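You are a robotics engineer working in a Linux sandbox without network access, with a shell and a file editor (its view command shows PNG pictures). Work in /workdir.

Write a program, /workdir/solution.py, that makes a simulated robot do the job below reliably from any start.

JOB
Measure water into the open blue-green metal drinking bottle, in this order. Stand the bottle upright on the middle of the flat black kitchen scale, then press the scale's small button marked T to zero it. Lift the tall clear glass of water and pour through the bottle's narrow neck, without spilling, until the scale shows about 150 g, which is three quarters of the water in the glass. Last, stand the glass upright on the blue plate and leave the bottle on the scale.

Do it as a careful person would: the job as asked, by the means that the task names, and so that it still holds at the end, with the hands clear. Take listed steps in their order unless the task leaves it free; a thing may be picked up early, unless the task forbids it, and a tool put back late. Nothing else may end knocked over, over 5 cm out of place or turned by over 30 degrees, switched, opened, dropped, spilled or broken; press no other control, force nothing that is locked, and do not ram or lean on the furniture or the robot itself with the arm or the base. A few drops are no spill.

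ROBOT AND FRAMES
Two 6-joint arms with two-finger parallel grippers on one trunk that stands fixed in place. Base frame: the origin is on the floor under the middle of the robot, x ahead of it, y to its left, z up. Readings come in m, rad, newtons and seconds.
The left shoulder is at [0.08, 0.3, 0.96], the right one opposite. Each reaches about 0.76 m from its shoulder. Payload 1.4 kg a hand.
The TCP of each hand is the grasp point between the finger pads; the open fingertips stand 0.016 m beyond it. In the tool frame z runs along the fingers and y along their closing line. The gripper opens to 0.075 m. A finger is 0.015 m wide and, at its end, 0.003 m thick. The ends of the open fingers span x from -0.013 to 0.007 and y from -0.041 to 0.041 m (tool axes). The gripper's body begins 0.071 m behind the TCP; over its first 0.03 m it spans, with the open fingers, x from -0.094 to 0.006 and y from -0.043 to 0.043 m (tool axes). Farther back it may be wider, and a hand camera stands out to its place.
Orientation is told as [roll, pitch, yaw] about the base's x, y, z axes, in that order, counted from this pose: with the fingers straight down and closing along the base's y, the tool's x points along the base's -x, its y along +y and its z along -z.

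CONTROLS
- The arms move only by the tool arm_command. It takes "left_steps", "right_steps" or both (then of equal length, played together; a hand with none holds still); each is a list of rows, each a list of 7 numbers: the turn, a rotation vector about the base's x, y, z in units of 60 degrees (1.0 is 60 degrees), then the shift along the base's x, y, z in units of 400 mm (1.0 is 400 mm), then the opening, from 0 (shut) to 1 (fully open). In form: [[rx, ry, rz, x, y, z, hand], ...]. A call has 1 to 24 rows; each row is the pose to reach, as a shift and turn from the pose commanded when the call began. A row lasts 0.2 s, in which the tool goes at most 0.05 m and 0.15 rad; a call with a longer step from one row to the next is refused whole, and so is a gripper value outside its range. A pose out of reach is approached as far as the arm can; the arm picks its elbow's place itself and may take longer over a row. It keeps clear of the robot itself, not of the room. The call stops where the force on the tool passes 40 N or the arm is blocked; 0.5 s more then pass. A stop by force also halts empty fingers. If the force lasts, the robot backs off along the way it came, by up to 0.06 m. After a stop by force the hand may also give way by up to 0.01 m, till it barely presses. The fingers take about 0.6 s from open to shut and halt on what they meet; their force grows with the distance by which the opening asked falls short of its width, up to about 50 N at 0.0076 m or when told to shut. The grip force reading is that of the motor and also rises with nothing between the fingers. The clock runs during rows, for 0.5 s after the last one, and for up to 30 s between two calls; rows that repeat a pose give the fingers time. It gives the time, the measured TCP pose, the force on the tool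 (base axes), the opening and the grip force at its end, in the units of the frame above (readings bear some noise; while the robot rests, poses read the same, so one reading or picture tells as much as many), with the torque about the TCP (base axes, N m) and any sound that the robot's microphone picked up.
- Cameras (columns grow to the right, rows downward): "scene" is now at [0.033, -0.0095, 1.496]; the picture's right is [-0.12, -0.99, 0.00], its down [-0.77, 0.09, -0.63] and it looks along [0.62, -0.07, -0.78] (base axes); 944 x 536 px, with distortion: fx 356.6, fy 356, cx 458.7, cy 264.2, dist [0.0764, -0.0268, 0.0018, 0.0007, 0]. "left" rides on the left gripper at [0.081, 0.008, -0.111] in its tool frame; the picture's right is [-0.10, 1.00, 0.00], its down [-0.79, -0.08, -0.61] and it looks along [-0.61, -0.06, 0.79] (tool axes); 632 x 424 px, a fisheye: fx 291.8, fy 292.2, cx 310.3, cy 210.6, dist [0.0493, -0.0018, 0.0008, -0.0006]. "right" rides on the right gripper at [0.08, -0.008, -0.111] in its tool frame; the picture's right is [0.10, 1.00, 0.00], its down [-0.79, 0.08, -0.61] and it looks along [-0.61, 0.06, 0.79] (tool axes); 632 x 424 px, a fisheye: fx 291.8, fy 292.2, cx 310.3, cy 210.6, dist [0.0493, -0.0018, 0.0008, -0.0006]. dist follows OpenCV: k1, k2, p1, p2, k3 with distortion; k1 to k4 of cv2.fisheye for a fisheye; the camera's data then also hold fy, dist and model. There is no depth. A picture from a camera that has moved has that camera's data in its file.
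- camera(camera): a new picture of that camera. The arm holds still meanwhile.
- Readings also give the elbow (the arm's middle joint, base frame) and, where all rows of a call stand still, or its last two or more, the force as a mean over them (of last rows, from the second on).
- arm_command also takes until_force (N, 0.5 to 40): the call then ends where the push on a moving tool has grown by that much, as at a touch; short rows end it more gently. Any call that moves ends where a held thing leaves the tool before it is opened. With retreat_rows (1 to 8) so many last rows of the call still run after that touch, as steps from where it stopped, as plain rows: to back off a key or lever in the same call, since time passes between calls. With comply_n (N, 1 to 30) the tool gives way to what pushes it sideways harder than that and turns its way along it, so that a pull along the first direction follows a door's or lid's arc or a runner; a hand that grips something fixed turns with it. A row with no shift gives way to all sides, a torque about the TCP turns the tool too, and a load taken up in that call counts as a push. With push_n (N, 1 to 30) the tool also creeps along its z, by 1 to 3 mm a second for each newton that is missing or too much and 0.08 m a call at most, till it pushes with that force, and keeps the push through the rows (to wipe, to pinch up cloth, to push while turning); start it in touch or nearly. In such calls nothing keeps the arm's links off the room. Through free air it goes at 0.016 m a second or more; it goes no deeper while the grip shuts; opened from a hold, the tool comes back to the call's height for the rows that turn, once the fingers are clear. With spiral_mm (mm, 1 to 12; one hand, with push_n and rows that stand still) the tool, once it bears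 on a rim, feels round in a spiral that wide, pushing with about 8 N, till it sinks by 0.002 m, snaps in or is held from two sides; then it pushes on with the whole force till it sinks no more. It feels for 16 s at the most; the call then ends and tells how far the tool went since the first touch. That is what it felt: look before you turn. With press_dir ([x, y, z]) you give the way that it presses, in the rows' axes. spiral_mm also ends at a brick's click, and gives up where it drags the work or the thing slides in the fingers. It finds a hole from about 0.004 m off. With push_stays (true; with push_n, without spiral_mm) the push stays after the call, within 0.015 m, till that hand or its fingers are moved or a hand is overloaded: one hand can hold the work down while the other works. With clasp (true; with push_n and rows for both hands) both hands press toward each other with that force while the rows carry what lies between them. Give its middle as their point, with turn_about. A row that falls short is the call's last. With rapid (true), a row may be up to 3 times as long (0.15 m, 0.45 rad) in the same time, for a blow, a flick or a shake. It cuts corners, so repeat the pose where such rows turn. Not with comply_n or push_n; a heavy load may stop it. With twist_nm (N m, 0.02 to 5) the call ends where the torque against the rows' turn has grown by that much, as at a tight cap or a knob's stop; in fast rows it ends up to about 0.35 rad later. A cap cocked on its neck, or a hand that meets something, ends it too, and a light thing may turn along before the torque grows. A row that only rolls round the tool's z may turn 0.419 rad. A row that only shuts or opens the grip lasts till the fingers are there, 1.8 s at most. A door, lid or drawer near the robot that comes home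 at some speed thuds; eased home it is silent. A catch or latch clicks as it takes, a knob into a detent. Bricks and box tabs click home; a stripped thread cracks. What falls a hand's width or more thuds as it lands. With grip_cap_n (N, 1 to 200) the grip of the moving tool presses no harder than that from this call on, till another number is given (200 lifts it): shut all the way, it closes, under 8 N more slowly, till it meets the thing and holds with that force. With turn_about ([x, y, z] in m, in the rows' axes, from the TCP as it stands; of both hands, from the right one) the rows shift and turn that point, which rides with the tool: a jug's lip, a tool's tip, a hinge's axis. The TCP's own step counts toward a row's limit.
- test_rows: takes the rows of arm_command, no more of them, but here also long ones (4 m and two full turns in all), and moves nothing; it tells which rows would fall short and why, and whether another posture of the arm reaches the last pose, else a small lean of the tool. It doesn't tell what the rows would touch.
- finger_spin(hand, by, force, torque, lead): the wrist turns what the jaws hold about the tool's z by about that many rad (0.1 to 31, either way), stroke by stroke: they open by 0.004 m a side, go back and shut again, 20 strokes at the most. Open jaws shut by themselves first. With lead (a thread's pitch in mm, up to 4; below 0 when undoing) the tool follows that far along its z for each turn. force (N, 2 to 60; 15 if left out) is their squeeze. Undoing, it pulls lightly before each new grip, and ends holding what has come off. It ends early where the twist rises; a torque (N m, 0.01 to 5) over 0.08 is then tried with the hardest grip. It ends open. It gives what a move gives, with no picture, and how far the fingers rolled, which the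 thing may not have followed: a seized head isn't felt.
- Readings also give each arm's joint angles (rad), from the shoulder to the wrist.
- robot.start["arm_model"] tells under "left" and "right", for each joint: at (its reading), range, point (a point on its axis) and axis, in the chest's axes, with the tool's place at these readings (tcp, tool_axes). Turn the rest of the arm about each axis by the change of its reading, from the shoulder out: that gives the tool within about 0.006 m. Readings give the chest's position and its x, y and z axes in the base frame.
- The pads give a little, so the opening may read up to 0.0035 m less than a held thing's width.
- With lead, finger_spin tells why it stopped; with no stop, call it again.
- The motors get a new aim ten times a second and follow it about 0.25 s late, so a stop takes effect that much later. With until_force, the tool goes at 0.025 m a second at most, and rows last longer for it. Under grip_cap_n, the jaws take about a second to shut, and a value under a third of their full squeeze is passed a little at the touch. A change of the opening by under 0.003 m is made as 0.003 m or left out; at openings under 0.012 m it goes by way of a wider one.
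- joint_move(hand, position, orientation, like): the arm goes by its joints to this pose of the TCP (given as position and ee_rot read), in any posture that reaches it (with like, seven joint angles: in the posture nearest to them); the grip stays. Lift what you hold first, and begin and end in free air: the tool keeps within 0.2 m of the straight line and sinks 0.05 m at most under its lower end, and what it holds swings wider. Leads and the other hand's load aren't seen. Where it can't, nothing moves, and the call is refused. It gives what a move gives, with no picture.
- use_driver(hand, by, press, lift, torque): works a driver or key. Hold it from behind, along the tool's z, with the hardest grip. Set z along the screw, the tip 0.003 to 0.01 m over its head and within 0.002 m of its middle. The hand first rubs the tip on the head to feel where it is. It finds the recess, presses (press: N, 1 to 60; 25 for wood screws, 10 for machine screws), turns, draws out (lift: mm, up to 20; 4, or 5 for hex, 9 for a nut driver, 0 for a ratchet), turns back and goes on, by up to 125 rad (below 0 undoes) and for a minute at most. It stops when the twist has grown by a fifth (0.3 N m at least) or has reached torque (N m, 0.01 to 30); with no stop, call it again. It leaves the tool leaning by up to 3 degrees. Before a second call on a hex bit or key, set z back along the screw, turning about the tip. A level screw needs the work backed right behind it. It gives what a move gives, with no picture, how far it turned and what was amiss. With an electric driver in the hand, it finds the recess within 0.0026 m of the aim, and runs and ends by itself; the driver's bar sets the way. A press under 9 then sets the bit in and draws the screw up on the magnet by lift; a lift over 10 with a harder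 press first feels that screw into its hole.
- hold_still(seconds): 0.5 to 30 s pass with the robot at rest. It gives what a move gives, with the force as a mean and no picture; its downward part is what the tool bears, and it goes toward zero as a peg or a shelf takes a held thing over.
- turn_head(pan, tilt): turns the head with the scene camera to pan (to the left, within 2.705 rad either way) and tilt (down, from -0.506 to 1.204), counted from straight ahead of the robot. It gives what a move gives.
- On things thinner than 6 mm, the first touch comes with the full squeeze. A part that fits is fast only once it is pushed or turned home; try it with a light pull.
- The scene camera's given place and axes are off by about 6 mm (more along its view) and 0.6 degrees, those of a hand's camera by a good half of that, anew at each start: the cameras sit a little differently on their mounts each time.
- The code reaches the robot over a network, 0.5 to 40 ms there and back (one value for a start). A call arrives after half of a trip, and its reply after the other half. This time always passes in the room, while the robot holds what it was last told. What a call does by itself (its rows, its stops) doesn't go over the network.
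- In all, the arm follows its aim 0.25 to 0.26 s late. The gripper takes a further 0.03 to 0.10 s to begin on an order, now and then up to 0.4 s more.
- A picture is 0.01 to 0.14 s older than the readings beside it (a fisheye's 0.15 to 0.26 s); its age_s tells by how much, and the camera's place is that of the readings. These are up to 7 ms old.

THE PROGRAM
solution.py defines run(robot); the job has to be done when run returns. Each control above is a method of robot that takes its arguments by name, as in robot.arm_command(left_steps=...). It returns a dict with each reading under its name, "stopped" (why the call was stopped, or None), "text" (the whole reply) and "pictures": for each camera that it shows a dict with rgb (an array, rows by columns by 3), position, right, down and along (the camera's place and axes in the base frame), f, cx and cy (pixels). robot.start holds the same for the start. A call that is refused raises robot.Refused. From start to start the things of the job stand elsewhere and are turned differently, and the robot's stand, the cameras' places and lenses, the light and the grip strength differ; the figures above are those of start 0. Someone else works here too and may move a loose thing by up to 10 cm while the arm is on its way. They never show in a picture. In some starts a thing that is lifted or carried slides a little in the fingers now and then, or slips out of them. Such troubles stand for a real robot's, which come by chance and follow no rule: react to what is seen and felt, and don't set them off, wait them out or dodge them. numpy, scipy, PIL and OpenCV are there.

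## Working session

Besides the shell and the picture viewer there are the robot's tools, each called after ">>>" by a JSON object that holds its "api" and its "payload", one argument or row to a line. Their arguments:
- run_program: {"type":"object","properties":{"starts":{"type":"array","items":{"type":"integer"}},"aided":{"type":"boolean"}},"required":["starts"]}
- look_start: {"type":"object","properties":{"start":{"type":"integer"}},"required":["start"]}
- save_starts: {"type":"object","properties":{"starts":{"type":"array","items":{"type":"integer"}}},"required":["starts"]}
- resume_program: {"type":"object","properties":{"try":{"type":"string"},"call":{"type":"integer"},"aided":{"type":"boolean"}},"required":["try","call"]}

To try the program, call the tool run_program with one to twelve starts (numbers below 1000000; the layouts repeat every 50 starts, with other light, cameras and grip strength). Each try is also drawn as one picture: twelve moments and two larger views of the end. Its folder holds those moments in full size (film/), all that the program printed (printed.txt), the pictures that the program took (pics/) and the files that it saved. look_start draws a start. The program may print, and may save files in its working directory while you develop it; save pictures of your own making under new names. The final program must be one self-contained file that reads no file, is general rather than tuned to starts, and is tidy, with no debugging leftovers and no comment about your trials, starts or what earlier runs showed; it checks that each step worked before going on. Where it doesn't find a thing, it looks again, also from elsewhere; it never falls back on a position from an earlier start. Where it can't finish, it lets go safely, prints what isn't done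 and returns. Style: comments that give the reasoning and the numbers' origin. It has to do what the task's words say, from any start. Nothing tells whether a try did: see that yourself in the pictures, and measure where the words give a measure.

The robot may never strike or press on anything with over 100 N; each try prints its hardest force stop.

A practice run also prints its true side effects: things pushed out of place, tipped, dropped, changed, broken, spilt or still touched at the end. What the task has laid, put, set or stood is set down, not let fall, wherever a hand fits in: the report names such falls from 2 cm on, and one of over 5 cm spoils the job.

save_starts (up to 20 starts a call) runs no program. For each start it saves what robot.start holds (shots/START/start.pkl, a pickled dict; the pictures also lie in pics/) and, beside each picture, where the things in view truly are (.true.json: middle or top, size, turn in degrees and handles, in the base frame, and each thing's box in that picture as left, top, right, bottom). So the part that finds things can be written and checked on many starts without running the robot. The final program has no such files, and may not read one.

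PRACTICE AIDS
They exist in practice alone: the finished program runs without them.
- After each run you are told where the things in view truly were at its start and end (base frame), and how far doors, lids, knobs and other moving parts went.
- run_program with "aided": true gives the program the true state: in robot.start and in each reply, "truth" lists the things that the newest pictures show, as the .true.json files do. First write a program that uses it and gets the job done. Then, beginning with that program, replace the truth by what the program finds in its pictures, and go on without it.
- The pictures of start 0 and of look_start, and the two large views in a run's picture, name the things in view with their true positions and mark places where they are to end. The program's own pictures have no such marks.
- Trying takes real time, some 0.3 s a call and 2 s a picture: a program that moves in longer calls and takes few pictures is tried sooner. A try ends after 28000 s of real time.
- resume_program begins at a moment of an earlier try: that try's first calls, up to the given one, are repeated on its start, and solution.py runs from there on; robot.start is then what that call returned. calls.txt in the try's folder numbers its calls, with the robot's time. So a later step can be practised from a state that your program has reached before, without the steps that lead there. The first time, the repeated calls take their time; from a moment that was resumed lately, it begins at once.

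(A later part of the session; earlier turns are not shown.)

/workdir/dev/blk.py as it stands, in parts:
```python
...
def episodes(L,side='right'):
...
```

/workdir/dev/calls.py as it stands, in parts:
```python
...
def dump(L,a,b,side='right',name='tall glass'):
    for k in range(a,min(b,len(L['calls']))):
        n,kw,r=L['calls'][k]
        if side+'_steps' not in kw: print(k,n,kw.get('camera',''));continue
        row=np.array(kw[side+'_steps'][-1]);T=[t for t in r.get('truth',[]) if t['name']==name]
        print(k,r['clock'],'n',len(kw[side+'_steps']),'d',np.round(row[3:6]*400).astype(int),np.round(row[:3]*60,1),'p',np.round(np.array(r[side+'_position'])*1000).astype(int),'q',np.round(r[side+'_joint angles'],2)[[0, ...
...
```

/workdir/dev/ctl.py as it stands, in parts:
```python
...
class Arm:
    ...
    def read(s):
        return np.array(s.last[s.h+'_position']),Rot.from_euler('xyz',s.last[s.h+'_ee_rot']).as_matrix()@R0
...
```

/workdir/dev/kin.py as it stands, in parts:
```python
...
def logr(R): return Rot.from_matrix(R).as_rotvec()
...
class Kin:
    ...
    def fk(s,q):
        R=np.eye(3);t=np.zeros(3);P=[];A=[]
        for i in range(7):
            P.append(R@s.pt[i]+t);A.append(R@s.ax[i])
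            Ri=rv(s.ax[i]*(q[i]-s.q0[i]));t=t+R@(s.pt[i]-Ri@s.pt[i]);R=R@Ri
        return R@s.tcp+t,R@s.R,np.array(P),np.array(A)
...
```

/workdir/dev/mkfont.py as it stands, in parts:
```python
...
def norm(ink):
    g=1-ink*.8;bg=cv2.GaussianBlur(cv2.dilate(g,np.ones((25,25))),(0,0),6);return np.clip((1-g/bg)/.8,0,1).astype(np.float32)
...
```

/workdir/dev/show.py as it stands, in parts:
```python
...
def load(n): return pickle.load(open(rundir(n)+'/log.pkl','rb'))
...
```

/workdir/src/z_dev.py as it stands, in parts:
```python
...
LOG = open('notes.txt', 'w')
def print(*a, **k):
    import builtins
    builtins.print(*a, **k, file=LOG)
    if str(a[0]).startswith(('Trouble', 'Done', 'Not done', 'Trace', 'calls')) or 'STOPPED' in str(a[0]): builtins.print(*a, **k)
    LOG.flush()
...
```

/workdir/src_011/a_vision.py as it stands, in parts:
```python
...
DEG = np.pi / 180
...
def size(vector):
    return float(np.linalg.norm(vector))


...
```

```bash
cd /workdir && python3 - <<'EOF'
import sys;sys.path.insert(0,'/workdir/dev')
from blk import *
for run in ['14s4','14s6']:
  O=episodes(load(run));print(run)
  for o in O[:26] if run=='14s4' else O[:40]:
    print(o['k'],'n',o['n'],'d',np.round(o['row'][3:6]*400).astype(int),np.round(o['row'][:3]*60,1),'mv',np.round(o['moved']*1000).astype(int),'|lag|',round(size(o['lag'])*1000),'ang',round(size(o['ang'])/DEG,1),'dq',np.round(o['dq'][[0,1,3,4,5,6]]*1000).astype(int),'F',np.round(o['F']).astype(int),'B' if o['stopped'] else '')
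EOF
```

```text
14s4
96 n 5 d [0 0 0] [0. 0. 0.] mv [0 0 0] |lag| 0 ang 0.3 dq [-2  0  0 -1 -7 -1] F [-1  0  0] 
97 n 6 d [ 5  1 31] [ 2.1 -6.3 -0.2] mv [ 1 -1  2] |lag| 30 ang 6.3 dq [  2 -17 -21 -70  -1   5] F [-4  0 -3] 
98 n 5 d [-2  2 28] [-0.4  0.6 -0.1] mv [-1  2 24] |lag| 34 ang 7.3 dq [  4 -21 -20 -86   4   2] F [ 0 -1 -1] 
101 n 11 d [39 10  8] [-0.9 -1.2 13.9] mv [37 12  0] |lag| 42 ang 8.4 dq [  -3  -22  -17 -106   -4    3] F [ 1  1 -5] 
103 n 10 d [39 10  2] [-1.7 -1.  13.8] mv [40 10  3] |lag| 41 ang 8.0 dq [  0 -24 -17 -99  -5   3] F [-4 -1 -6] 
105 n 10 d [38 12 -2] [-2.7 -0.7 13.6] mv [38 12 -2] |lag| 40 ang 8.2 dq [  1 -22 -20 -99 -12  -3] F [ 0  1 -4] 
107 n 10 d [37 14 -1] [-4.6 -1.3 13.1] mv [39 15  5] |lag| 34 ang 7.2 dq [  0 -27 -18 -74  -9  -8] F [-1  2 -4] 
109 n 5 d [ 9  3 -2] [-3.9  0.5  2.7] mv [ 9  1 -1] |lag| 33 ang 7.1 dq [  4 -24 -19 -73 -14  -9] F [ 0  0 -3] 
111 n 8 d [-2  2 59] [-0.4  0.2 -0.3] mv [ 1  2 54] |lag| 38 ang 7.6 dq [  4 -31 -23 -72 -13  -9] F [ 2  0 -4] 
114 n 10 d [  2 -11  14] [-12.1  -7.   -0.5] mv [  3 -10  13] |lag| 39 ang 8.1 dq [  3 -39 -12 -79 -10 -15] F [ 3  0 -5] 
116 n 10 d [  1 -11  13] [-11.   -6.2  -3.5] mv [ -1 -12   2] |lag| 50 ang 9.5 dq [  6 -38 -29 -87  -7 -18] F [ 0  0 -4] 
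118 n 4 d [ 1  1 11] [ 0.5 -0.8 -2.6] mv [ 3  3 16] |lag| 45 ang 8.8 dq [  2 -40 -12 -91  -8 -18] F [ 7 -1 -1] 
120 n 3 d [-1 -2 -7] [ 0.8  0.8 -0. ] mv [ -4  -1 -12] |lag| 49 ang 9.7 dq [  2 -40 -21 -94  -4 -23] F [ 0  1 -6] 
123 n 10 d [22 36 20] [-12.1  -4.9   0.8] mv [20 35 23] |lag| 46 ang 9.1 dq [  3 -28 -19 -98  -1 -26] F [ 0 -1 -3] 
125 n 7 d [16 20  5] [-7.2 -2.1 -2.6] mv [16 20  2] |lag| 48 ang 9.4 dq [   4  -32  -11 -109    7  -28] F [-1 -1 -6] 
127 n 4 d [ 0 -2  1] [ 0.8 -0.3 -2.2] mv [ 3 -2 -2] |lag| 51 ang 9.5 dq [   5  -40  -12 -102    5  -32] F [7 2 0] 
130 n 9 d [14 42 18] [-10.3  -3.5   1.5] mv [  4  42 -17] |lag| 86 ang 16.8 dq [   5  -47  -28 -200   23  -62] F [ 0  0 -1] B
194 n 5 d [0 0 0] [0. 0. 0.] mv [0 0 0] |lag| 0 ang 0.4 dq [-2 -1  1 -1 -8 -2] F [-1 -2  0] 
195 n 6 d [ 5  1 32] [ 1.9 -6.4 -0.2] mv [ 1 -1  2] |lag| 31 ang 6.5 dq [  1 -16 -16 -82  -4  -1] F [ 1 -1 -3] 
196 n 5 d [-2  1 29] [-0.   0.2  0.4] mv [-3  3 20] |lag| 39 ang 8.1 dq [   0  -13  -26 -104    7   -1] F [-2 -3 -7] 
198 n 4 d [ 2 -1  8] [ 0.4 -1.6 -0.7] mv [ 4 -2  5] |lag| 42 ang 8.6 dq [   0  -22  -27 -101    2   -1] F [ 0  0 -7] 
201 n 10 d [34 10  6] [-0.9 -0.9 13.9] mv [34 12  2] |lag| 46 ang 9.1 dq [  -7  -25  -20 -114   -8    5] F [ 0  1 -5] 
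203 n 10 d [33 10  0] [-1.8 -0.6 13.8] mv [34 10  3] |lag| 44 ang 8.6 dq [  -8  -20  -20 -113  -16    7] F [ 0 -1 -7] 
205 n 10 d [33 12 -4] [-2.9 -0.4 13.6] mv [32 12 -5] |lag| 45 ang 8.8 dq [  -9  -18  -27 -115  -23   12] F [ 0  0 -2] 
207 n 10 d [33 12 -2] [-4.4 -0.9 13.2] mv [35 12  4] |lag| 39 ang 7.8 dq [ -5 -20 -28 -91 -21   6] F [-1  1 -8] 
209 n 6 d [10  5 -2] [-4.2  0.3  3.5] mv [10  4  1] |lag| 36 ang 7.3 dq [ -2 -23 -24 -82 -21   2] F [-2  1 -4] 
14s6
90 n 5 d [0 0 0] [0. 0. 0.] mv [0 0 0] |lag| 0 ang 0.0 dq [0 0 0 0 0 0] F [-1  0  0] 
91 n 6 d [ 8  0 30] [-0.5 -6.5  0.3] mv [0 0 1] |lag| 30 ang 6.3 dq [  3 -14 -19 -79   0   1] F [ 1  1 -4] 
92 n 5 d [-1  0 29] [-0.   0.2 -0.2] mv [-1 -1 26] |lag| 33 ang 7.3 dq [  1 -17 -13 -99  -7   3] F [ 0  1 -2] 
95 n 10 d [76 24 -1] [ 0.1 -0.1 13.1] mv [77 23  0] |lag| 32 ang 7.0 dq [  1 -17 -22 -81 -15  -2] F [ 4  0 -3] 
97 n 10 d [75 25  1] [-0.9 -0.  13.6] mv [77 24  3] |lag| 29 ang 6.8 dq [  5 -22 -14 -78 -10  -3] F [-4  1 -6] 
99 n 8 d [ 6  4 56] [-1.4 -0.2  1.3] mv [11  4 48] |lag| 37 ang 7.7 dq [  5 -43 -14 -71 -10  -6] F [ 3  0 -5] 
101 n 3 d [-3  0  8] [-0.4 -1.  -0.2] mv [-5  0 12] |lag| 32 ang 7.2 dq [  5 -27 -17 -75 -11  -7] F [ 0 -1 -3] 
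104 n 10 d [ 7 -8 10] [-11.7  -7.4  -0.1] mv [ 6 -8  7] |lag| 35 ang 7.7 dq [  4 -31 -17 -76 -11 -12] F [ 1 -1 -4] 
106 n 9 d [ 5 -7 10] [-9.  -6.5 -2. ] mv [ 4 -7  7] |lag| 38 ang 8.6 dq [  5 -38  -6 -96  -3 -13] F [ 4 -2 -3] 
108 n 4 d [ 0 -1  2] [ 0.2 -0.9 -1.7] mv [-2 -1  0] |lag| 40 ang 8.7 dq [  6 -30 -17 -96  -4 -11] F [ 2  0 -4] 
111 n 10 d [20 51 21] [-11.5  -6.1   0. ] mv [18 50 18] |lag| 44 ang 9.2 dq [   6  -28  -12 -112    5  -16] F [-3 -1 -6] 
113 n 6 d [ 9 24  8] [-5.4 -3.4 -1.9] mv [10 24  7] |lag| 45 ang 9.4 dq [   8  -33   -3 -119   18  -19] F [-1  0 -4] 
116 n 9 d [13 37 13] [-10.1  -5.3  -1.7] mv [14 37 11] |lag| 47 ang 9.5 dq [   6  -35    1 -124   22  -23] F [ 2  1 -3] 
118 n 3 d [-1  0  0] [ 0.3 -0.3 -1.6] mv [ 1 -1 -5] |lag| 52 ang 9.7 dq [   9  -41   -7 -115   27  -20] F [-2 -2 -7] 
120 n 4 d [-5  4  8] [ 0.5 -0.1 -0.1] mv [-4  6  6] |lag| 54 ang 10.0 dq [   6  -44  -11 -113   24  -21] F [ -6  -3 -10] 
122 n 3 d [-1 -1  3] [ 0.2 -0.2  0.1] mv [0 0 1] |lag| 56 ang 10.1 dq [   4  -47  -10 -112   24  -21] F [ 4  1 -2] 
125 n 3 d [ 2 -3  4] [-0.2  0.  -0.6] mv [ 0 -4 12] |lag| 48 ang 9.7 dq [   3  -38    2 -127   23  -23] F [ 1  0 -4] 
127 n 3 d [ 3  1 -8] [-0.1  0.4  0. ] mv [ 2  1 -7] |lag| 47 ang 9.4 dq [   2  -33   -4 -120   19  -24] F [ 0  0 -6] 
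130 n 4 d [2 0 1] [-3.  -0.9  0.4] mv [ 2 -2  2] |lag| 46 ang 9.4 dq [   5  -32   -1 -124   23  -23] F [ 1  1 -2] 
133 n 4 d [0 2 1] [-2.7 -1.4 -0.5] mv [0 1 2] |lag| 46 ang 9.2 dq [   7  -32    1 -126   27  -18] F [-4 -1 -6] 
136 n 4 d [-1  1  0] [-1.6 -0.7 -0.7] mv [ 0  1 -1] |lag| 47 ang 9.3 dq [   9  -32   -4 -120   33  -23] F [ 2  1 -1] 
139 n 4 d [-1  0  2] [-2.  -1.  -0.4] mv [0 1 2] |lag| 48 ang 9.2 dq [   8  -32   -8 -115   32  -22] F [ 4  1 -1] 
142 n 4 d [-1  0  1] [-1.7 -0.5 -0.3] mv [-1  1  1] |lag| 47 ang 9.3 dq [   6  -35   -3 -119   31  -26] F [-5 -3 -9] 
145 n 4 d [ 0 -1  1] [-1.8 -1.  -0.2] mv [2 0 5] |lag| 44 ang 8.3 dq [   5  -37   -1 -103   29  -24] F [ 2  1 -4] 
148 n 4 d [-2  0 -3] [-2.1  0.2 -0.3] mv [-3 -2 -6] |lag| 46 ang 8.7 dq [   7  -39   -1 -108   30  -23] F [ 1  0 -4] 
151 n 4 d [-1  1  4] [-1.5 -1.3 -0.2] mv [2 2 6] |lag| 43 ang 8.0 dq [  7 -42   3 -98  28 -18] F [6 1 0] 
157 n 4 d [-2  1 -4] [-1.8  0.3  0.2] mv [-3  2 -3] |lag| 43 ang 7.9 dq [  5 -40   2 -98  27 -17] F [ 4  3 -1] 
163 n 4 d [ 1 -1  2] [-1.5 -1.1  0. ] mv [2 0 4] |lag| 41 ang 7.6 dq [  8 -42  10 -97  35 -17] F [ 1  0 -4] 
169 n 4 d [-1  0 -2] [-1.9 -0.4 -0.1] mv [-2 -2  2] |lag| 36 ang 7.0 dq [  9 -36   7 -91  31 -14] F [-2 -1 -5] 
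175 n 17 d [  3  -5 -19] [22.7 11.7  0.6] mv [ -1  -5 -16] |lag| 33 ang 6.4 dq [  2 -28  -2 -78  17 -15] F [-1  0 -4] 
177 n 17 d [-26 -88 -28] [21.9 11.1  3. ] mv [-26 -90 -24] |lag| 30 ang 6.3 dq [  1 -26  -6 -73  -2  -9] F [ 1  0 -1] 
179 n 17 d [-11  -4 -25] [23.  11.6  2.3] mv [ -8  -4 -15] |lag| 19 ang 4.5 dq [  1 -19  -1 -58  -4   0] F [ 3  0 -3] 
181 n 6 d [ -2  -1 -10] [3.8 3.5 2.3] mv [-2 -1 -8] |lag| 17 ang 4.1 dq [ -1 -15  -5 -50  -8   0] F [ 2 -1 -2] 
185 n 10 d [ 35 -15 -11] [ -0.   -0.5 -14. ] mv [ 33 -16 -17] |lag| 24 ang 4.8 dq [  3 -16 -13 -54   0  -2] F [ 1 -1 -2] 
187 n 10 d [ 36 -14 -11] [  0.4  -0.6 -13.9] mv [ 36 -15 -15] |lag| 28 ang 5.2 dq [  3 -17  -8 -66  -2   5] F [ 2  0 -1] 
189 n 10 d [ 35 -13 -13] [  1.4  -0.6 -13.8] mv [ 32 -13 -21] |lag| 36 ang 6.2 dq [  0 -15 -20 -75  -3   8] F [-1  0 -3] 
191 n 5 d [14 -5  0] [ 1.7 -1.  -4.6] mv [17 -6  2] |lag| 34 ang 6.0 dq [  4 -20  -8 -75   7   9] F [ 2  0 -1] 
194 n 4 d [  8   2 -18] [ 0.5  0.4 -0.2] mv [  7   1 -18] |lag| 34 ang 6.0 dq [  3 -20  -9 -76   0   9] F [ 3  0 -1] 
196 n 3 d [ 0  0 -4] [ 0.  -0.   0.4] mv [-1  1 -3] |lag| 33 ang 5.9 dq [  1 -16 -13 -74  -3   7] F [-2 -1 -3] 
197 n 3 d [ 1 -1 -4] [-0.1  0.1  0.1] mv [ 2  0 -2] |lag| 32 ang 5.5 dq [  1 -16 -12 -68   3   4] F [-1  0 -2] 
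```

```bash
cd /workdir && cp solution.py dev/sol_014.py && cat > solution.py <<'EOF'
import numpy as np, pickle
from scipy.spatial.transform import Rotation as Rot
np.set_printoptions(precision=1, suppress=True, linewidth=200)
def run(robot):
    S={'r':robot.start};LOG=[]
    def pose(r): return np.array(r['right_position']),Rot.from_euler('xyz',r['right_ee_rot'])
    def row(d): return [*map(float,np.r_[np.array(d[3:])/(np.pi/3),np.array(d[:3])/.4]),0.0]
    home=pose(S['r'])
    def call(name,rows,**kw):
        try: r=robot.arm_command(right_steps=[row(d) for d in rows],**kw)
        except robot.Refused as e: print(name,'refused',e);return False
        LOG.append((name,rows,kw,{k:v for k,v in r.items() if k!='pictures'},{k:v for k,v in S['r'].items() if k!='pictures'}));S['r']=r
        if r['stopped'] and 'blocked' not in r['stopped']: print(name,r['stopped'])
        return bool(r['stopped'])
    def restore():
        for _ in range(6):
            p,R=pose(S['r']);d=np.r_[home[0]-p,(home[1]*R.inv()).as_rotvec()]
            if np.linalg.norm(d[:3])<.012: return
            call('restore',[d*s for s in (.15,.4,.7,.9,1)])
    def z(mm): return np.array([0,0,mm/1000,0,0,0])
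    def y(mm): return np.array([0,mm/1000,0,0,0,0])
    T=[('zero1',lambda s:[z(0)],{}),('zero6',lambda s:[z(0)]*6,{}),
       ('z5 n1',lambda s:[z(5*s)],{}),('z5 n6',lambda s:[z(5*s)]*6,{}),
       ('z20 n1',lambda s:[z(20*s)],{}),('z20 n6',lambda s:[z(20*s)]*6,{}),
       ('y10 n1',lambda s:[y(-10*s)],{}),('y10 n6',lambda s:[y(-10*s)]*6,{}),
       ('over n3',lambda s:[z(12*s),z(20*s),z(5*s)],{}),
       ('rapid z5 n3',lambda s:[z(5*s)]*3,{'rapid':True}),('uf z5 n3',lambda s:[z(5*s)]*3,{'until_force':40})]
    for name,f,kw in T:
        o=''
        for i in range(8):
            b=call(name,f(1 if i%2==0 else -1),**kw);o+='B' if b else '.'
            if b: restore()
            if S['r']['right_opening']<.05: print('lost');break
        print(name,o,'restore blocks so far',sum(1 for l in LOG if l[0]=='restore' and l[3]['stopped']))
    pickle.dump(LOG,open('exp.pkl','wb'))
EOF
```

```text
(no output)
```

>>> {"api": "resume_program", "payload": {
  "try": "014_start0",
  "call": 101,
  "aided": true
}}

```text
start 0: the program ran to its end; ended at 274 s after 106 calls; force stops 0; side effects: tall glass is still touched; picture: runs/015_start0/film.png
truly, at the start (base frame, m): drinking bottle middle [0.598, 0.198, 1.007], turned -147.0 degrees; kitchen scale pan top [0.698, 0.05, 0.928], turned -90.0 degrees; kitchen scale tare button middle [0.594, -0.005, 0.929], slid to -0.0 (shut 0.0, open 0.002); tall glass middle [0.583, -0.177, 0.985], turned -112.0 degrees; side plate middle [0.805, -0.14, 0.92], turned -90.0 degrees; dishwasher power button middle [0.477, 0.288, 0.771], slid to -0.0 (shut 0.0, open 0.002); dishwasher program dial middle [0.468, 0.228, 0.777], turned to 0.0 degrees (shut 0.0, open 240.0); steel scourer middle [0.68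, -0.3, 0.926]; dishwasher start button middle [0.477, -0.052, 0.771], slid to -0.0 (shut 0.0, open 0.002); mug middle [0.6, -0.618, 0.957], turned -90.0 degrees; top drawer middle [0.686, -0.51, 0.778], slid to 0.0 (shut 0.0, open 0.475); kitchen scale middle [0.68, 0.05, 0.919], turned -90.0 degrees; dish brush middle [0.77, -0.42, 0.93], turned -90.0 degrees; teaspoon middle [0.8, -0.27, 0.917], turned -5.0 degrees; second drawer middle [0.686, -0.51, 0.634], slid to 0.0 (shut 0.0, open 0.475); side plate middle [0.835, 0.31, 0.92], turned -90.0 degrees
truly, at the end (base frame, m): drinking bottle middle [0.686, 0.046, 1.025], turned -159.0 degrees; kitchen scale pan top [0.698, 0.05, 0.928], turned -90.0 degrees; kitchen scale tare button middle [0.594, -0.005, 0.929], slid to -0.0 (shut 0.0, open 0.002); tall glass middle [0.668, -0.1, 0.99], turned -108.0 degrees; side plate middle [0.805, -0.14, 0.92], turned -90.0 degrees; kitchen scale middle [0.68, 0.05, 0.919], turned -90.0 degrees; steel scourer middle [0.68, -0.3, 0.926]; teaspoon middle [0.8, -0.27, 0.917], turned -5.0 degrees; dishwasher start button middle [0.477, -0.052, 0.771], slid to -0.0 (shut 0.0, open 0.002); measuring jug middle [0.975, -0.21, 0.982], turned -90.0 degrees; dishwasher program dial middle [0.468, 0.228, 0.777], turned to 0.0 degrees (shut 0.0, open 240.0); dish brush middle [0.77, -0.42, 0.93], turned -90.0 degrees; dishwasher power button middle [0.477, 0.288, 0.771], slid to -0.0 (shut 0.0, open 0.002); carrot top middle [0.986, 0.108, 0.931], turned 0.0 degrees; radish top middle [0.963, 0.151, 0.923], turned -119.0 degrees; side plate middle [0.835, 0.31, 0.92], turned -90.0 degrees
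truly, parts that move: kitchen scale tare button slides from 0 (shut) to 2 (open) mm: -0 at the start, -0 to -0 on the way, -0 at the end; dishwasher power button slides from 0 (shut) to 2 (open) mm: -0 at the start, -0 to -0 on the way, -0 at the end; dishwasher program dial turns from 0 (shut) to 240 (open) degrees: 0 at the start, 0 to 0 on the way, 0 at the end; dishwasher start button slides from 0 (shut) to 2 (open) mm: -0 at the start, -0 to -0 on the way, -0 at the end; top drawer slides from 0 (shut) to 475 (open) mm: 0 at the start, 0 to 0 on the way, 0 at the end; second drawer slides from 0 (shut) to 475 (open) mm: 0 at the start, 0 to 0 on the way, 0 at the end
zero1 BB...... restore blocks so far 8
zero6 .....B.. restore blocks so far 13
z5 n1 ........ restore blocks so far 13
z5 n6 ........ restore blocks so far 13
z20 n1 ........ restore blocks so far 13
z20 n6 ........ restore blocks so far 13
y10 n1 ........ restore blocks so far 13
y10 n6 ........ restore blocks so far 13
over n3 ........ restore blocks so far 13
rapid z5 n3 ........ restore blocks so far 13
uf z5 n3 ........ restore blocks so far 13
```

```bash
cd /workdir && python3 - <<'EOF'
import pickle,numpy as np
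np.set_printoptions(precision=1, suppress=True, linewidth=200)
E=pickle.load(open('runs/015_start0/exp.pkl','rb'))
for name,rows,kw,r,b in E[:46]:
    T=[t for t in r.get('truth',[]) if t['name']=='tall glass']
    print(name,len(rows),np.round(rows[-1][:3]*1000),np.round(rows[-1][3:]*57.3,1),'p',np.round(np.array(r['right_position'])*1000),'q',np.round(r['right_joint angles'],3)[[1,3,4]]*1000,'F',np.round(r['right_contact_force']),'dt',round(r['clock']-b['clock'],1),'B' if r['stopped'] else '')
EOF
```

```text
zero1 1 [0. 0. 0.] [0. 0. 0.] p [ 667.  -97. 1069.] q [ 590. 1246.   -5.] F [ 1.  1. -3.] dt 1.2 B
restore 5 [ 7.  2. 45.] [ 2.4 -7.6  0. ] p [ 676.  -95. 1096.] q [ 592. 1225.  -87.] F [-6. -2. -6.] dt 1.6 
restore 5 [-2. -1. 18.] [ 0.8 -2.3  0.1] p [ 669.  -96. 1061.] q [ 607. 1239.   -3.] F [ 3.  1. -2.] dt 2.0 B
restore 5 [ 5.  1. 54.] [ 2.7 -8.4  0. ] p [ 679.  -94. 1090.] q [ 607. 1213.  -79.] F [-6. -3. -7.] dt 1.5 
restore 5 [-5. -1. 24.] [ 1.  -2.8 -0. ] p [ 673.  -96. 1055.] q [ 628. 1222.    2.] F [ 0. -0. -1.] dt 2.0 B
restore 5 [ 1.  0. 59.] [ 2.9 -8.9 -0.1] p [ 671.  -96. 1033.] q [ 646. 1237.   14.] F [0. 0. 0.] dt 2.0 B
restore 5 [ 3.  0. 81.] [  3.8 -11.3  -0.2] p [ 682.  -93. 1073.] q [ 635. 1211.  -75.] F [11.  3. -5.] dt 1.5 
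zero1 1 [0. 0. 0.] [0. 0. 0.] p [ 673.  -95. 1033.] q [ 656. 1223.   14.] F [ 1. -0. -2.] dt 1.2 B
restore 5 [ 1. -0. 81.] [  3.8 -11.1  -0.1] p [ 672.  -96. 1033.] q [ 654. 1225.   19.] F [ 1.  1. -2.] dt 2.0 B
restore 5 [ 1.  0. 81.] [  3.9 -11.3  -0.1] p [ 672.  -96. 1033.] q [ 651. 1236.    9.] F [ 1.  1. -2.] dt 2.1 B
restore 5 [ 2.  0. 81.] [  3.9 -11.1  -0.1] p [ 672.  -96. 1032.] q [ 651. 1234.   12.] F [ 0. -1. -2.] dt 2.0 B
restore 5 [ 2.  1. 82.] [  4.  -11.2  -0.2] p [ 671.  -96. 1033.] q [ 649. 1236.   16.] F [ 1. -0. -3.] dt 2.0 B
restore 5 [ 3.  1. 82.] [  3.8 -11.4  -0. ] p [ 672.  -96. 1032.] q [ 649. 1239.    7.] F [-0. -0. -2.] dt 2.0 B
restore 5 [ 2.  1. 82.] [  3.7 -11.2  -0.1] p [ 679.  -94. 1065.] q [ 635. 1216.  -54.] F [13.  4. -2.] dt 1.5 
zero1 1 [0. 0. 0.] [0. 0. 0.] p [ 680.  -94. 1069.] q [ 634. 1216.  -66.] F [ 7.  2. -4.] dt 0.8 
zero1 1 [0. 0. 0.] [0. 0. 0.] p [ 680.  -94. 1069.] q [ 634. 1216.  -66.] F [ 6.  2. -4.] dt 0.7 
zero1 1 [0. 0. 0.] [0. 0. 0.] p [ 680.  -94. 1069.] q [ 634. 1216.  -66.] F [ 6.  2. -4.] dt 0.7 
zero1 1 [0. 0. 0.] [0. 0. 0.] p [ 680.  -94. 1069.] q [ 634. 1216.  -66.] F [ 6.  3. -5.] dt 0.7 
zero1 1 [0. 0. 0.] [0. 0. 0.] p [ 680.  -94. 1069.] q [ 634. 1218.  -66.] F [ 6.  2. -4.] dt 0.7 
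zero1 1 [0. 0. 0.] [0. 0. 0.] p [ 680.  -94. 1069.] q [ 634. 1218.  -66.] F [ 5.  2. -4.] dt 0.7 
zero6 6 [0. 0. 0.] [0. 0. 0.] p [ 680.  -94. 1069.] q [ 632. 1218.  -66.] F [ 6.  3. -5.] dt 1.7 
zero6 6 [0. 0. 0.] [0. 0. 0.] p [ 680.  -94. 1069.] q [ 632. 1218.  -66.] F [ 7.  2. -4.] dt 1.8 
zero6 6 [0. 0. 0.] [0. 0. 0.] p [ 680.  -94. 1069.] q [ 632. 1218.  -66.] F [ 6.  2. -5.] dt 1.7 
zero6 6 [0. 0. 0.] [0. 0. 0.] p [ 680.  -94. 1070.] q [ 632. 1218.  -66.] F [ 7.  2. -4.] dt 1.7 
zero6 6 [0. 0. 0.] [0. 0. 0.] p [ 680.  -94. 1070.] q [ 632. 1218.  -66.] F [ 6.  2. -5.] dt 1.7 
zero6 6 [0. 0. 0.] [0. 0. 0.] p [ 671.  -96. 1033.] q [ 649. 1230.   21.] F [ 1.  0. -3.] dt 2.2 B
restore 5 [ 3.  1. 81.] [  3.9 -11.5  -0.1] p [ 673.  -96. 1033.] q [ 654. 1232.    7.] F [-0.  0. -2.] dt 2.0 B
restore 5 [ 1.  0. 82.] [  3.9 -11.    0. ] p [ 672.  -96. 1032.] q [ 653. 1230.   17.] F [-0.  1.  0.] dt 2.1 B
restore 5 [ 2.  1. 82.] [  4.  -11.5  -0.1] p [ 672.  -96. 1032.] q [ 653. 1232.   14.] F [-0. -0. -1.] dt 2.0 B
restore 5 [ 2.  0. 82.] [  3.9 -11.4  -0.2] p [ 680.  -95. 1063.] q [ 635. 1223.  -61.] F [14.  4. -3.] dt 1.6 
restore 5 [-6. -1. 51.] [ 2.1 -5.9  0.1] p [ 672.  -96. 1062.] q [ 620. 1215.   10.] F [ 1. -0. -2.] dt 2.0 B
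restore 5 [ 2.  1. 52.] [ 2.8 -8.4  0. ] p [ 671.  -96. 1041.] q [ 639. 1232.   14.] F [ 1.  1. -3.] dt 2.0 B
zero6 6 [0. 0. 0.] [0. 0. 0.] p [ 671.  -96. 1040.] q [ 639. 1232.   16.] F [ 1.  0. -3.] dt 1.7 
zero6 6 [0. 0. 0.] [0. 0. 0.] p [ 671.  -96. 1040.] q [ 639. 1234.   16.] F [ 1.  0. -2.] dt 1.7 
z5 n1 1 [0. 0. 5.] [0. 0. 0.] p [ 670.  -97. 1038.] q [ 639. 1234.   24.] F [-9. -3. -7.] dt 0.8 
z5 n1 1 [ 0.  0. -5.] [0. 0. 0.] p [ 670.  -97. 1038.] q [ 639. 1236.   19.] F [ 2.  1. -2.] dt 0.7 
z5 n1 1 [0. 0. 5.] [0. 0. 0.] p [ 670.  -97. 1037.] q [ 639. 1236.   23.] F [-11.  -5.  -8.] dt 0.7 
z5 n1 1 [ 0.  0. -5.] [0. 0. 0.] p [ 670.  -97. 1038.] q [ 641. 1236.   19.] F [ 3.  1. -2.] dt 0.7 
z5 n1 1 [0. 0. 5.] [0. 0. 0.] p [ 670.  -97. 1037.] q [ 639. 1236.   23.] F [-5. -1. -6.] dt 0.7 
z5 n1 1 [ 0.  0. -5.] [0. 0. 0.] p [ 670.  -96. 1036.] q [ 641. 1236.   21.] F [-0. -1. -3.] dt 0.7 
z5 n1 1 [0. 0. 5.] [0. 0. 0.] p [ 670.  -97. 1037.] q [ 641. 1236.   23.] F [-5. -1. -4.] dt 0.8 
z5 n1 1 [ 0.  0. -5.] [0. 0. 0.] p [ 670.  -97. 1037.] q [ 641. 1236.   19.] F [ 4.  1. -2.] dt 0.7 
z5 n6 6 [0. 0. 5.] [0. 0. 0.] p [ 670.  -97. 1036.] q [ 641. 1236.   24.] F [-4. -2. -6.] dt 1.7 
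z5 n6 6 [ 0.  0. -5.] [0. 0. 0.] p [ 670.  -96. 1036.] q [ 642. 1236.   23.] F [-0.  0. -3.] dt 1.7 
z5 n6 6 [0. 0. 5.] [0. 0. 0.] p [ 670.  -96. 1036.] q [ 641. 1236.   24.] F [-4. -1. -6.] dt 1.7 
z5 n6 6 [ 0.  0. -5.] [0. 0. 0.] p [ 670.  -97. 1036.] q [ 642. 1236.   19.] F [ 2.  1. -4.] dt 1.7 
```

```bash
cd /workdir && python3 - <<'EOF'
import sys;sys.path.insert(0,'/workdir/dev')
from blk import *
L=load('14s0');O=episodes(L);o=[o for o in O if o['k']==101][0]
print(o['dq'],o['lag'],o['ang'])
m=L['calls'][0][2]['arm_model']['right']
kin=open('dev/kin.py').read().split("if __name__")[0]
src=kin+f'''
MODEL={ {k:np.array(v).tolist() for k,v in m.items() if k in('at','range','point','axis','tcp','tool_axes')} !r}
DQ=np.array({o['dq'].tolist()})
'''+'''
np.set_printoptions(precision=1, suppress=True, linewidth=200)
def run(robot):
    K=Kin(MODEL,np.array([0,0,.96]));S={'r':robot.start};LOG=[];out=open('notes.txt','w')
    def q(): return np.array(S['r']['right_joint angles'])
    S['c']=q()+DQ
    def row(qa,qb):
        pa,Ra,_,_=K.fk(qa);pb,Rb,_,_=K.fk(qb)
        return [*map(float,np.r_[logr(Rb@Ra.T)/(np.pi/3),(pb-pa)/.4]),0.0]
    def call(name,qs,both=False,**kw):
        before=q()
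        if both: kw['left_steps']=[[0]*7]*len(qs)
        try: r=robot.arm_command(right_steps=[row(S['c'],x) for x in qs],**kw)
        except robot.Refused as e: print(name,'refused',e);return False
        S['r']=r;S['c']=qs[-1].copy()
        ref=before if r['stopped'] else q()
        d=row(ref,S['c'])
        print(name,'dq',np.round((S['c']-ref)[[1,3,4]]*1000),'moved',np.round((q()-before)[[1,3,4]]*1000),'lag',round(np.linalg.norm(d[3:6])*400),round(np.linalg.norm(d[:3])*60,1),(r['stopped'] or '')[30:55],r['clock'],file=out)
        if r['stopped']: S['c']=before.copy()
        return bool(r['stopped'])
    def e(*v): 
        x=np.zeros(7);x[[1,3,4]]=v;return x/1000
    # ease off
    for i in range(9): call('down',[S['c']+e(4,2,8)]*2)
    for i in range(2): call('zero',[S['c']]*5)
    for i in range(16):
        if call('q4 up',[S['c']+e(0,0,-6)]*6): break
    call('zero',[S['c']]*5)
    call('up',[S['c']+e(-20,-10,-40)*s for s in (.3,.6,1,1,1,.5,0)])
    for i in range(5): call('down',[S['c']+e(4,2,8)]*2)
    for i in range(14):
        if call('q1 up',[S['c']+e(-5,0,3)]*6): break
    home=np.array(robot.start['right_joint angles'])
    for name,kw in [('plain',{}),('rapid',dict(rapid=True)),('uf',dict(until_force=40)),('twist',dict(twist_nm=5)),('comply',dict(comply_n=30)),('both',dict(both=True))]:
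        o=''
        for i in range(5):
            t=home+e(-55,-30,-115)
            if np.abs(t-S['c']).max()>.002: b=call(name+' raise',[S['c']+(t-S['c'])*s for s in (.15,.4,.7,.9,1,1,1,1,1,1)],**kw)
            else: b=call(name+' stay',[t+e(0,0,.5*(-1)**i)]*8,**kw)
            o+='B' if b else '.'
        print(name,o)
    out.close()
'''
open('solution.py','w').write(src)
EOF
```

```text
[-0.001 -0.056  0.    -0.011 -0.115 -0.002 -0.002] [-0.004 -0.002  0.068] [ 0.055 -0.173  0.001]
```

>>> {"api": "resume_program", "payload": {
  "try": "014_start0",
  "call": 101
}}

```text
start 0: the program ran to its end; ended at 270 s after 78 calls; force stops 0; side effects: tall glass is still touched; picture: runs/016_start0/film.png
truly, at the start (base frame, m): drinking bottle middle [0.598, 0.198, 1.007], turned -147.0 degrees; kitchen scale pan top [0.698, 0.05, 0.928], turned -90.0 degrees; kitchen scale tare button middle [0.594, -0.005, 0.929], slid to -0.0 (shut 0.0, open 0.002); tall glass middle [0.583, -0.177, 0.985], turned -112.0 degrees; side plate middle [0.805, -0.14, 0.92], turned -90.0 degrees; dishwasher power button middle [0.477, 0.288, 0.771], slid to -0.0 (shut 0.0, open 0.002); dishwasher program dial middle [0.468, 0.228, 0.777], turned to 0.0 degrees (shut 0.0, open 240.0); steel scourer middle [0.68, -0.3, 0.926]; dishwasher start button middle [0.477, -0.052, 0.771], slid to -0.0 (shut 0.0, open 0.002); mug middle [0.6, -0.618, 0.957], turned -90.0 degrees; top drawer middle [0.686, -0.51, 0.778], slid to 0.0 (shut 0.0, open 0.475); kitchen scale middle [0.68, 0.05, 0.919], turned -90.0 degrees; dish brush middle [0.77, -0.42, 0.93], turned -90.0 degrees; teaspoon middle [0.8, -0.27, 0.917], turned -5.0 degrees; second drawer middle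 [0.686, -0.51, 0.634], slid to 0.0 (shut 0.0, open 0.475); side plate middle [0.835, 0.31, 0.92], turned -90.0 degrees
truly, at the end (base frame, m): drinking bottle middle [0.686, 0.046, 1.025], turned -159.0 degrees; kitchen scale pan top [0.698, 0.05, 0.928], turned -90.0 degrees; kitchen scale tare button middle [0.594, -0.005, 0.929], slid to -0.0 (shut 0.0, open 0.002); tall glass middle [0.707, -0.086, 1.154], turned -107.0 degrees; side plate middle [0.805, -0.14, 0.92], turned -90.0 degrees; kitchen scale middle [0.68, 0.05, 0.919], turned -90.0 degrees; steel scourer middle [0.68, -0.3, 0.926]; dishwasher start button middle [0.477, -0.052, 0.771], slid to -0.0 (shut 0.0, open 0.002); teaspoon middle [0.8, -0.27, 0.917], turned -5.0 degrees; dishwasher program dial middle [0.468, 0.228, 0.777], turned to 0.0 degrees (shut 0.0, open 240.0); measuring jug middle [0.975, -0.21, 0.982], turned -90.0 degrees; wall cupboard light button middle [0.939, 0.09, 1.406], slid to -0.0 (shut 0.0, open 0.002); dishwasher power button middle [0.477, 0.288, 0.771], slid to -0.0 (shut 0.0, open 0.002); side plate middle [0.835, 0.31, 0.92], turned -90.0 degrees; knob middle [1.105, 0.035, 1.185], turned -90.0 degrees; carrot top middle [0.986, 0.108, 0.931], turned 0.0 degrees
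truly, parts that move: kitchen scale tare button slides from 0 (shut) to 2 (open) mm: -0 at the start, -0 to -0 on the way, -0 at the end; dishwasher power button slides from 0 (shut) to 2 (open) mm: -0 at the start, -0 to -0 on the way, -0 at the end; dishwasher program dial turns from 0 (shut) to 240 (open) degrees: 0 at the start, 0 to 0 on the way, 0 at the end; dishwasher start button slides from 0 (shut) to 2 (open) mm: -0 at the start, -0 to -0 on the way, -0 at the end; top drawer slides from 0 (shut) to 475 (open) mm: 0 at the start, 0 to 0 on the way, 0 at the end; second drawer slides from 0 (shut) to 475 (open) mm: 0 at the start, 0 to 0 on the way, 0 at the end; wall cupboard light button slides from 0 (shut) to 2 (open) mm: -0 at the start, -0 to -0 on the way, -0 at the end
plain B....
rapid .....
uf .....
twist .....
comply .....
both .....
```

```bash
cd /workdir && cat runs/016_start0/notes.txt
```

```text
down dq [ -52.   -9. -107.] moved [ 25.  16. 104.] lag 62 9.6  the arm was blocked; the 134.7
down dq [-24. -28. -96.] moved [ 3. 14.  0.] lag 51 8.5  135.7
down dq [-24. -30. -99.] moved [ 4.  4. 11.] lag 52 8.8  136.6
down dq [-23. -28. -92.] moved [3. 0. 1.] lag 49 8.2  137.5
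down dq [-21. -27. -86.] moved [2. 1. 2.] lag 46 7.7  138.4
down dq [-24. -27. -85.] moved [7. 2. 7.] lag 47 7.8  139.3
down dq [-20. -27. -89.] moved [ 0.  2. 12.] lag 46 7.8  140.2
down dq [-20. -25. -85.] moved [4. 0. 4.] lag 44 7.4  141.2
down dq [-19. -23. -79.] moved [3. 0. 2.] lag 41 6.9  142.1
zero dq [-19. -23. -79.] moved [0. 0. 0.] lag 41 6.9  143.6
zero dq [-19. -23. -79.] moved [0. 0. 0.] lag 41 6.9  145.1
q4 up dq [-19. -23. -85.] moved [0. 0. 0.] lag 42 7.3  146.8
q4 up dq [-19. -23. -89.] moved [ 0.  0. -2.] lag 43 7.5  148.6
q4 up dq [-19. -23. -95.] moved [0. 0. 0.] lag 45 7.9  150.3
q4 up dq [-21. -23. -99.] moved [ 2.  0. -2.] lag 47 8.2  152.0
q4 up dq [-21. -25. -95.] moved [  0.   2. -10.] lag 47 8.1  153.7
q4 up dq [ -21.  -25. -101.] moved [0. 0. 0.] lag 48 8.4  155.4
q4 up dq [ -21.  -25. -107.] moved [0. 0. 0.] lag 50 8.8  157.2
q4 up dq [-23. -26. -99.] moved [  2.   1. -14.] lag 50 8.5  158.9
q4 up dq [ -26.  -26. -103.] moved [ 3.  0. -2.] lag 53 8.9  160.6
q4 up dq [ -26.  -26. -105.] moved [ 0.  0. -4.] lag 53 9.0  162.3
q4 up dq [ -26.  -26. -111.] moved [0. 0. 0.] lag 54 9.3  164.1
q4 up dq [ -26.  -26. -104.] moved [  0.   0. -13.] lag 53 8.9  165.8
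q4 up dq [ -26.  -25. -110.] moved [ 0. -1.  0.] lag 54 9.2  167.5
q4 up dq [ -28.  -25. -103.] moved [  2.   0. -13.] lag 53 8.9  169.2
q4 up dq [ -28.  -25. -109.] moved [0. 0. 0.] lag 55 9.3  170.9
q4 up dq [ -28.  -25. -107.] moved [ 0.  0. -8.] lag 55 9.2  172.6
zero dq [ -28.  -25. -105.] moved [ 0.  0. -2.] lag 54 9.1  174.2
up dq [-28. -25. -94.] moved [  0.   0. -11.] lag 51 8.4  176.1
down dq [-26. -24. -99.] moved [ 2.  1. 13.] lag 51 8.5  177.0
down dq [-22. -24. -94.] moved [0. 2. 3.] lag 47 8.0  177.9
down dq [-23. -24. -86.] moved [5. 2. 0.] lag 46 7.6  178.8
down dq [-19. -24. -76.] moved [ 0.  2. -2.] lag 41 6.8  179.8
down dq [-17. -22. -68.] moved [2. 0. 0.] lag 37 6.1  180.7
q1 up dq [-20. -22. -65.] moved [-2.  0.  0.] lag 38 6.1  182.4
q1 up dq [-25. -22. -64.] moved [0. 0. 2.] lag 41 6.4  184.1
q1 up dq [-30. -22. -61.] moved [0. 0. 0.] lag 43 6.5  185.8
q1 up dq [-35. -22. -58.] moved [0. 0. 0.] lag 45 6.6  187.6
q1 up dq [-40. -20. -55.] moved [ 0. -2.  0.] lag 47 6.6  189.3
q1 up dq [-43. -20. -54.] moved [-2.  0.  2.] lag 48 6.7  191.0
q1 up dq [-48. -20. -54.] moved [0. 0. 3.] lag 51 7.0  192.7
q1 up dq [-51. -20. -55.] moved [-2.  0.  4.] lag 54 7.2  194.4
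q1 up dq [-51. -20. -66.] moved [-5.  0. 14.] lag 56 7.9  196.2
q1 up dq [-53. -22. -68.] moved [-3.  2.  5.] lag 58 8.2  197.9
q1 up dq [-56. -22. -70.] moved [-2.  0.  5.] lag 61 8.5  199.6
q1 up dq [-56. -22. -81.] moved [-5.  0. 14.] lag 63 9.1  201.3
q1 up dq [-57. -25. -78.] moved [-4.  3.  0.] lag 64 9.2  203.0
q1 up dq [-59. -25. -84.] moved [-3.  0.  9.] lag 67 9.6  204.8
plain raise dq [ -96.  -81. -249.] moved [-16. -30. -23.] lag 157 24.4 : the arm was blocked; th 207.8
plain raise dq [-106.  174.  -53.] moved [  26. -225. -173.] lag 22 0.9  210.3
plain stay dq [-106.  175.  -52.] moved [ 0. -1.  0.] lag 23 1.0  212.4
plain stay dq [-106.  175.  -53.] moved [0. 0. 0.] lag 23 0.9  214.5
plain stay dq [-106.  175.  -52.] moved [0. 0. 0.] lag 23 1.0  216.7
rapid stay dq [-108.  177.  -52.] moved [ 2. -2.  0.] lag 23 1.0  218.8
rapid stay dq [-108.  177.  -53.] moved [0. 0. 0.] lag 23 0.9  220.9
rapid stay dq [-108.  177.  -52.] moved [0. 0. 0.] lag 23 1.0  223.0
rapid stay dq [-108.  179.  -53.] moved [ 0. -2.  0.] lag 23 1.0  225.1
rapid stay dq [-108.  179.  -52.] moved [0. 0. 0.] lag 23 1.1  227.2
uf stay dq [-110.  179.  -52.] moved [2. 0. 0.] lag 23 1.0  229.4
uf stay dq [-110.  181.  -53.] moved [ 0. -2.  0.] lag 23 1.0  231.5
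uf stay dq [-110.  181.  -52.] moved [0. 0. 0.] lag 23 1.1  233.6
uf stay dq [-110.  181.  -53.] moved [0. 0. 0.] lag 23 1.0  235.7
uf stay dq [-110.  181.  -52.] moved [0. 0. 0.] lag 23 1.1  237.8
twist stay dq [-110.  182.  -52.] moved [ 0. -1.  0.] lag 24 1.1  240.0
twist stay dq [-110.  182.  -53.] moved [0. 0. 0.] lag 23 1.1  242.1
twist stay dq [-111.  182.  -52.] moved [1. 0. 0.] lag 24 1.1  244.2
twist stay dq [-111.  182.  -53.] moved [0. 0. 0.] lag 24 1.0  246.3
twist stay dq [-111.  184.  -52.] moved [ 0. -2.  0.] lag 24 1.2  248.5
comply stay dq [-111.  184.  -52.] moved [0. 0. 0.] lag 24 1.2  250.6
comply stay dq [-111.  184.  -53.] moved [0. 0. 0.] lag 24 1.1  252.7
comply stay dq [-111.  184.  -52.] moved [0. 0. 0.] lag 24 1.2  254.8
comply stay dq [-111.  184.  -53.] moved [0. 0. 0.] lag 24 1.1  256.9
comply stay dq [-111.  184.  -52.] moved [0. 0. 0.] lag 24 1.2  259.1
both stay dq [-113.  186.  -52.] moved [ 2. -2.  0.] lag 24 1.2  261.2
both stay dq [-113.  186.  -53.] moved [0. 0. 0.] lag 24 1.1  263.3
both stay dq [-113.  186.  -52.] moved [0. 0. 0.] lag 24 1.2  265.4
both stay dq [-113.  186.  -53.] moved [0. 0. 0.] lag 24 1.1  267.6
both stay dq [-113.  186.  -52.] moved [0. 0. 0.] lag 24 1.2  269.7
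```

```bash
cd /workdir && python3 - <<'EOF'
import sys;sys.path.insert(0,'/workdir/dev')
from blk import *
A=[]
for run in ['14s0','14s4','14s6','11s0','11s2']:
  for o in episodes(load(run)):
    if not o['stopped']: A.append((size(o['lag'])*1000,size(o['ang'])/DEG,run,o))
for l,a,run,o in sorted(A,key=lambda x:-x[0])[:48]:
    print(run,o['k'],'n',o['n'],'lag',round(l),round(a,1),'dq',np.round(o['dq'][[1,3,4]]*1000),'F',o['F'],round(size(o['F']),1),'M',round(size(o['M']),2),'mv',round(size(o['moved'])*1000))
E=pickle.load(open('runs/015_start0/exp.pkl','rb'))
print([round(size(r['right_contact_force']),1) for n,_,_,r,b in E[13:26]])
EOF
```

```text
11s0 322 n 1 lag 83 12.3 dq [ -65.  -18. -130.] F [14.5, 4.2, 0.0] 15.1 M 0.14 mv 9
11s0 321 n 2 lag 83 12.3 dq [ -63.  -23. -126.] F [9.7, 2.1, -1.2] 10.0 M 0.14 mv 2
11s0 193 n 2 lag 81 12.8 dq [ -49.  -52. -122.] F [3.6, 0.2, -8.4] 9.1 M 0.08 mv 13
11s0 314 n 2 lag 78 12.4 dq [ -54.  -37. -125.] F [-4.0, -1.6, -7.4] 8.6 M 0.07 mv 9
11s0 199 n 6 lag 77 11.8 dq [ -33.  -60. -109.] F [-8.2, -3.5, -8.8] 12.5 M 0.17 mv 25
11s0 253 n 2 lag 75 12.2 dq [ -56.  -29. -128.] F [-4.1, -1.0, -7.8] 8.9 M 0.01 mv 18
11s0 320 n 6 lag 74 11.5 dq [ -43.  -36. -117.] F [-3.1, -0.6, -6.6] 7.3 M 0.12 mv 20
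11s0 192 n 2 lag 74 11.7 dq [ -48.  -47. -110.] F [-1.1, 0.3, -9.8] 9.9 M 0.12 mv 1
11s0 440 n 2 lag 74 11.3 dq [ -56.  -34. -106.] F [7.8, 2.5, -5.5] 9.9 M 0.1 mv 1
11s0 382 n 2 lag 74 11.6 dq [ -63.  -22. -117.] F [-0.8, -0.4, -10.4] 10.4 M 0.16 mv 1
11s0 541 n 2 lag 73 11.1 dq [ -60.  -30. -105.] F [1.1, 1.0, -8.4] 8.5 M 0.18 mv 2
11s0 252 n 2 lag 73 11.4 dq [ -58.  -33. -108.] F [2.6, 0.4, -7.3] 7.8 M 0.01 mv 3
11s0 486 n 2 lag 73 11.4 dq [ -60.  -25. -114.] F [1.0, 0.3, -6.6] 6.7 M 0.02 mv 2
14s0 266 n 10 lag 72 10.7 dq [ -47.  -32. -106.] F [6.8, 2.7, -3.4] 8.1 M 0.12 mv 20
14s0 264 n 10 lag 72 10.8 dq [ -44.  -36. -109.] F [8.7, 3.7, -2.1] 9.7 M 0.13 mv 8
11s0 325 n 5 lag 71 11.0 dq [ -30.  -46. -109.] F [-17.1, -7.4, -11.3] 21.8 M 0.23 mv 21
11s0 324 n 8 lag 70 11.2 dq [ -29.  -46. -114.] F [-8.8, -4.3, -7.9] 12.6 M 0.17 mv 38
11s0 132 n 2 lag 70 11.3 dq [ -56.  -29. -113.] F [1.1, -0.8, -7.5] 7.6 M 0.04 mv 15
11s0 313 n 2 lag 69 10.9 dq [ -52.  -30. -108.] F [2.7, 0.6, -5.9] 6.5 M 0.04 mv 6
11s0 198 n 8 lag 68 10.9 dq [ -26.  -50. -112.] F [-15.8, -4.5, -10.2] 19.3 M 0.14 mv 49
14s0 101 n 9 lag 68 10.4 dq [ -56.  -11. -115.] F [7.5, 3.1, -3.7] 8.9 M 0.08 mv 57
11s0 131 n 2 lag 67 10.5 dq [-59. -31. -93.] F [-0.4, -0.5, -6.4] 6.4 M 0.1 mv 8
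11s0 195 n 8 lag 66 10.3 dq [ -25.  -54. -101.] F [-11.9, -3.1, -7.8] 14.6 M 0.18 mv 83
11s0 196 n 5 lag 66 10.2 dq [ -25.  -51. -103.] F [-7.7, -2.2, -6.6] 10.4 M 0.15 mv 46
11s0 259 n 6 lag 65 10.6 dq [ -42.  -17. -122.] F [-7.1, -2.4, -7.8] 10.8 M 0.14 mv 28
11s0 317 n 3 lag 64 9.9 dq [-30. -45. -97.] F [-16.2, -4.5, -7.5] 18.4 M 0.15 mv 27
11s0 316 n 8 lag 64 10.0 dq [ -30.  -42. -104.] F [-7.3, -2.9, -6.0] 9.9 M 0.1 mv 82
14s0 261 n 10 lag 64 9.9 dq [ -33.  -37. -103.] F [-0.8, -1.0, -5.2] 5.4 M 0.12 mv 76
11s0 319 n 8 lag 64 10.4 dq [ -33.  -30. -116.] F [-9.1, -2.2, -8.4] 12.6 M 0.13 mv 53
14s0 259 n 7 lag 63 10.0 dq [ -29.  -36. -109.] F [-10.2, -3.5, -6.7] 12.7 M 0.15 mv 45
11s0 258 n 8 lag 61 10.0 dq [ -36.  -22. -114.] F [-12.9, -2.8, -8.4] 15.6 M 0.12 mv 52
14s0 192 n 4 lag 61 10.1 dq [ -44.  -25. -109.] F [1.8, 1.2, -4.0] 4.5 M 0.04 mv 10
11s0 255 n 8 lag 60 9.8 dq [ -33.  -28. -110.] F [-3.0, -0.7, -4.8] 5.7 M 0.07 mv 81
14s4 396 n 4 lag 60 10.4 dq [-41. -31. -99.] F [1.1, -0.1, -6.0] 6.1 M 0.22 mv 10
11s0 256 n 4 lag 60 9.9 dq [ -31.  -27. -113.] F [-7.6, -2.4, -7.0] 10.6 M 0.12 mv 34
14s0 254 n 4 lag 60 9.9 dq [ -41.  -28. -104.] F [-0.3, 0.7, -5.6] 5.7 M 0.1 mv 18
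14s0 252 n 5 lag 60 10.1 dq [ -37.  -31. -107.] F [3.7, 1.5, -3.8] 5.5 M 0.11 mv 11
14s0 257 n 10 lag 59 9.6 dq [ -29.  -34. -105.] F [-0.5, 0.4, -3.9] 4.0 M 0.07 mv 79
14s4 398 n 3 lag 59 10.4 dq [ -40.  -29. -102.] F [-3.2, -1.1, -7.4] 8.1 M 0.14 mv 11
11s0 137 n 8 lag 59 9.2 dq [ -44.  -14. -100.] F [-10.5, -2.6, -8.0] 13.5 M 0.11 mv 49
14s0 156 n 4 lag 59 10.0 dq [ -42.  -22. -110.] F [-0.1, -0.2, -11.0] 11.0 M 0.18 mv 8
14s0 197 n 7 lag 58 9.5 dq [ -36.  -19. -112.] F [-3.3, -0.8, -4.9] 6.0 M 0.03 mv 49
11s0 135 n 7 lag 57 8.7 dq [-40. -18. -93.] F [-14.6, -3.7, -6.8] 16.5 M 0.14 mv 66
11s0 134 n 8 lag 56 9.0 dq [-34. -28. -95.] F [-10.3, -3.6, -7.0] 13.0 M 0.09 mv 80
14s0 190 n 5 lag 56 9.7 dq [ -37.  -22. -110.] F [-2.9, -0.9, -3.6] 4.7 M 0.12 mv 14
11s0 191 n 2 lag 56 8.4 dq [-44. -36. -66.] F [2.5, -1.0, -4.1] 4.9 M 0.05 mv 1
14s0 94 n 4 lag 56 9.6 dq [ -40.  -21. -106.] F [1.5, 0.6, -5.4] 5.6 M 0.03 mv 9
14s6 122 n 3 lag 56 10.1 dq [ -47.  -10. -112.] F [4.3, 1.2, -1.9] 4.9 M 0.16 mv 1
[14.2, 8.2, 7.8, 7.3, 8.1, 7.8, 6.7, 8.4, 8.2, 8.1, 8.3, 7.8, 3.3]
```

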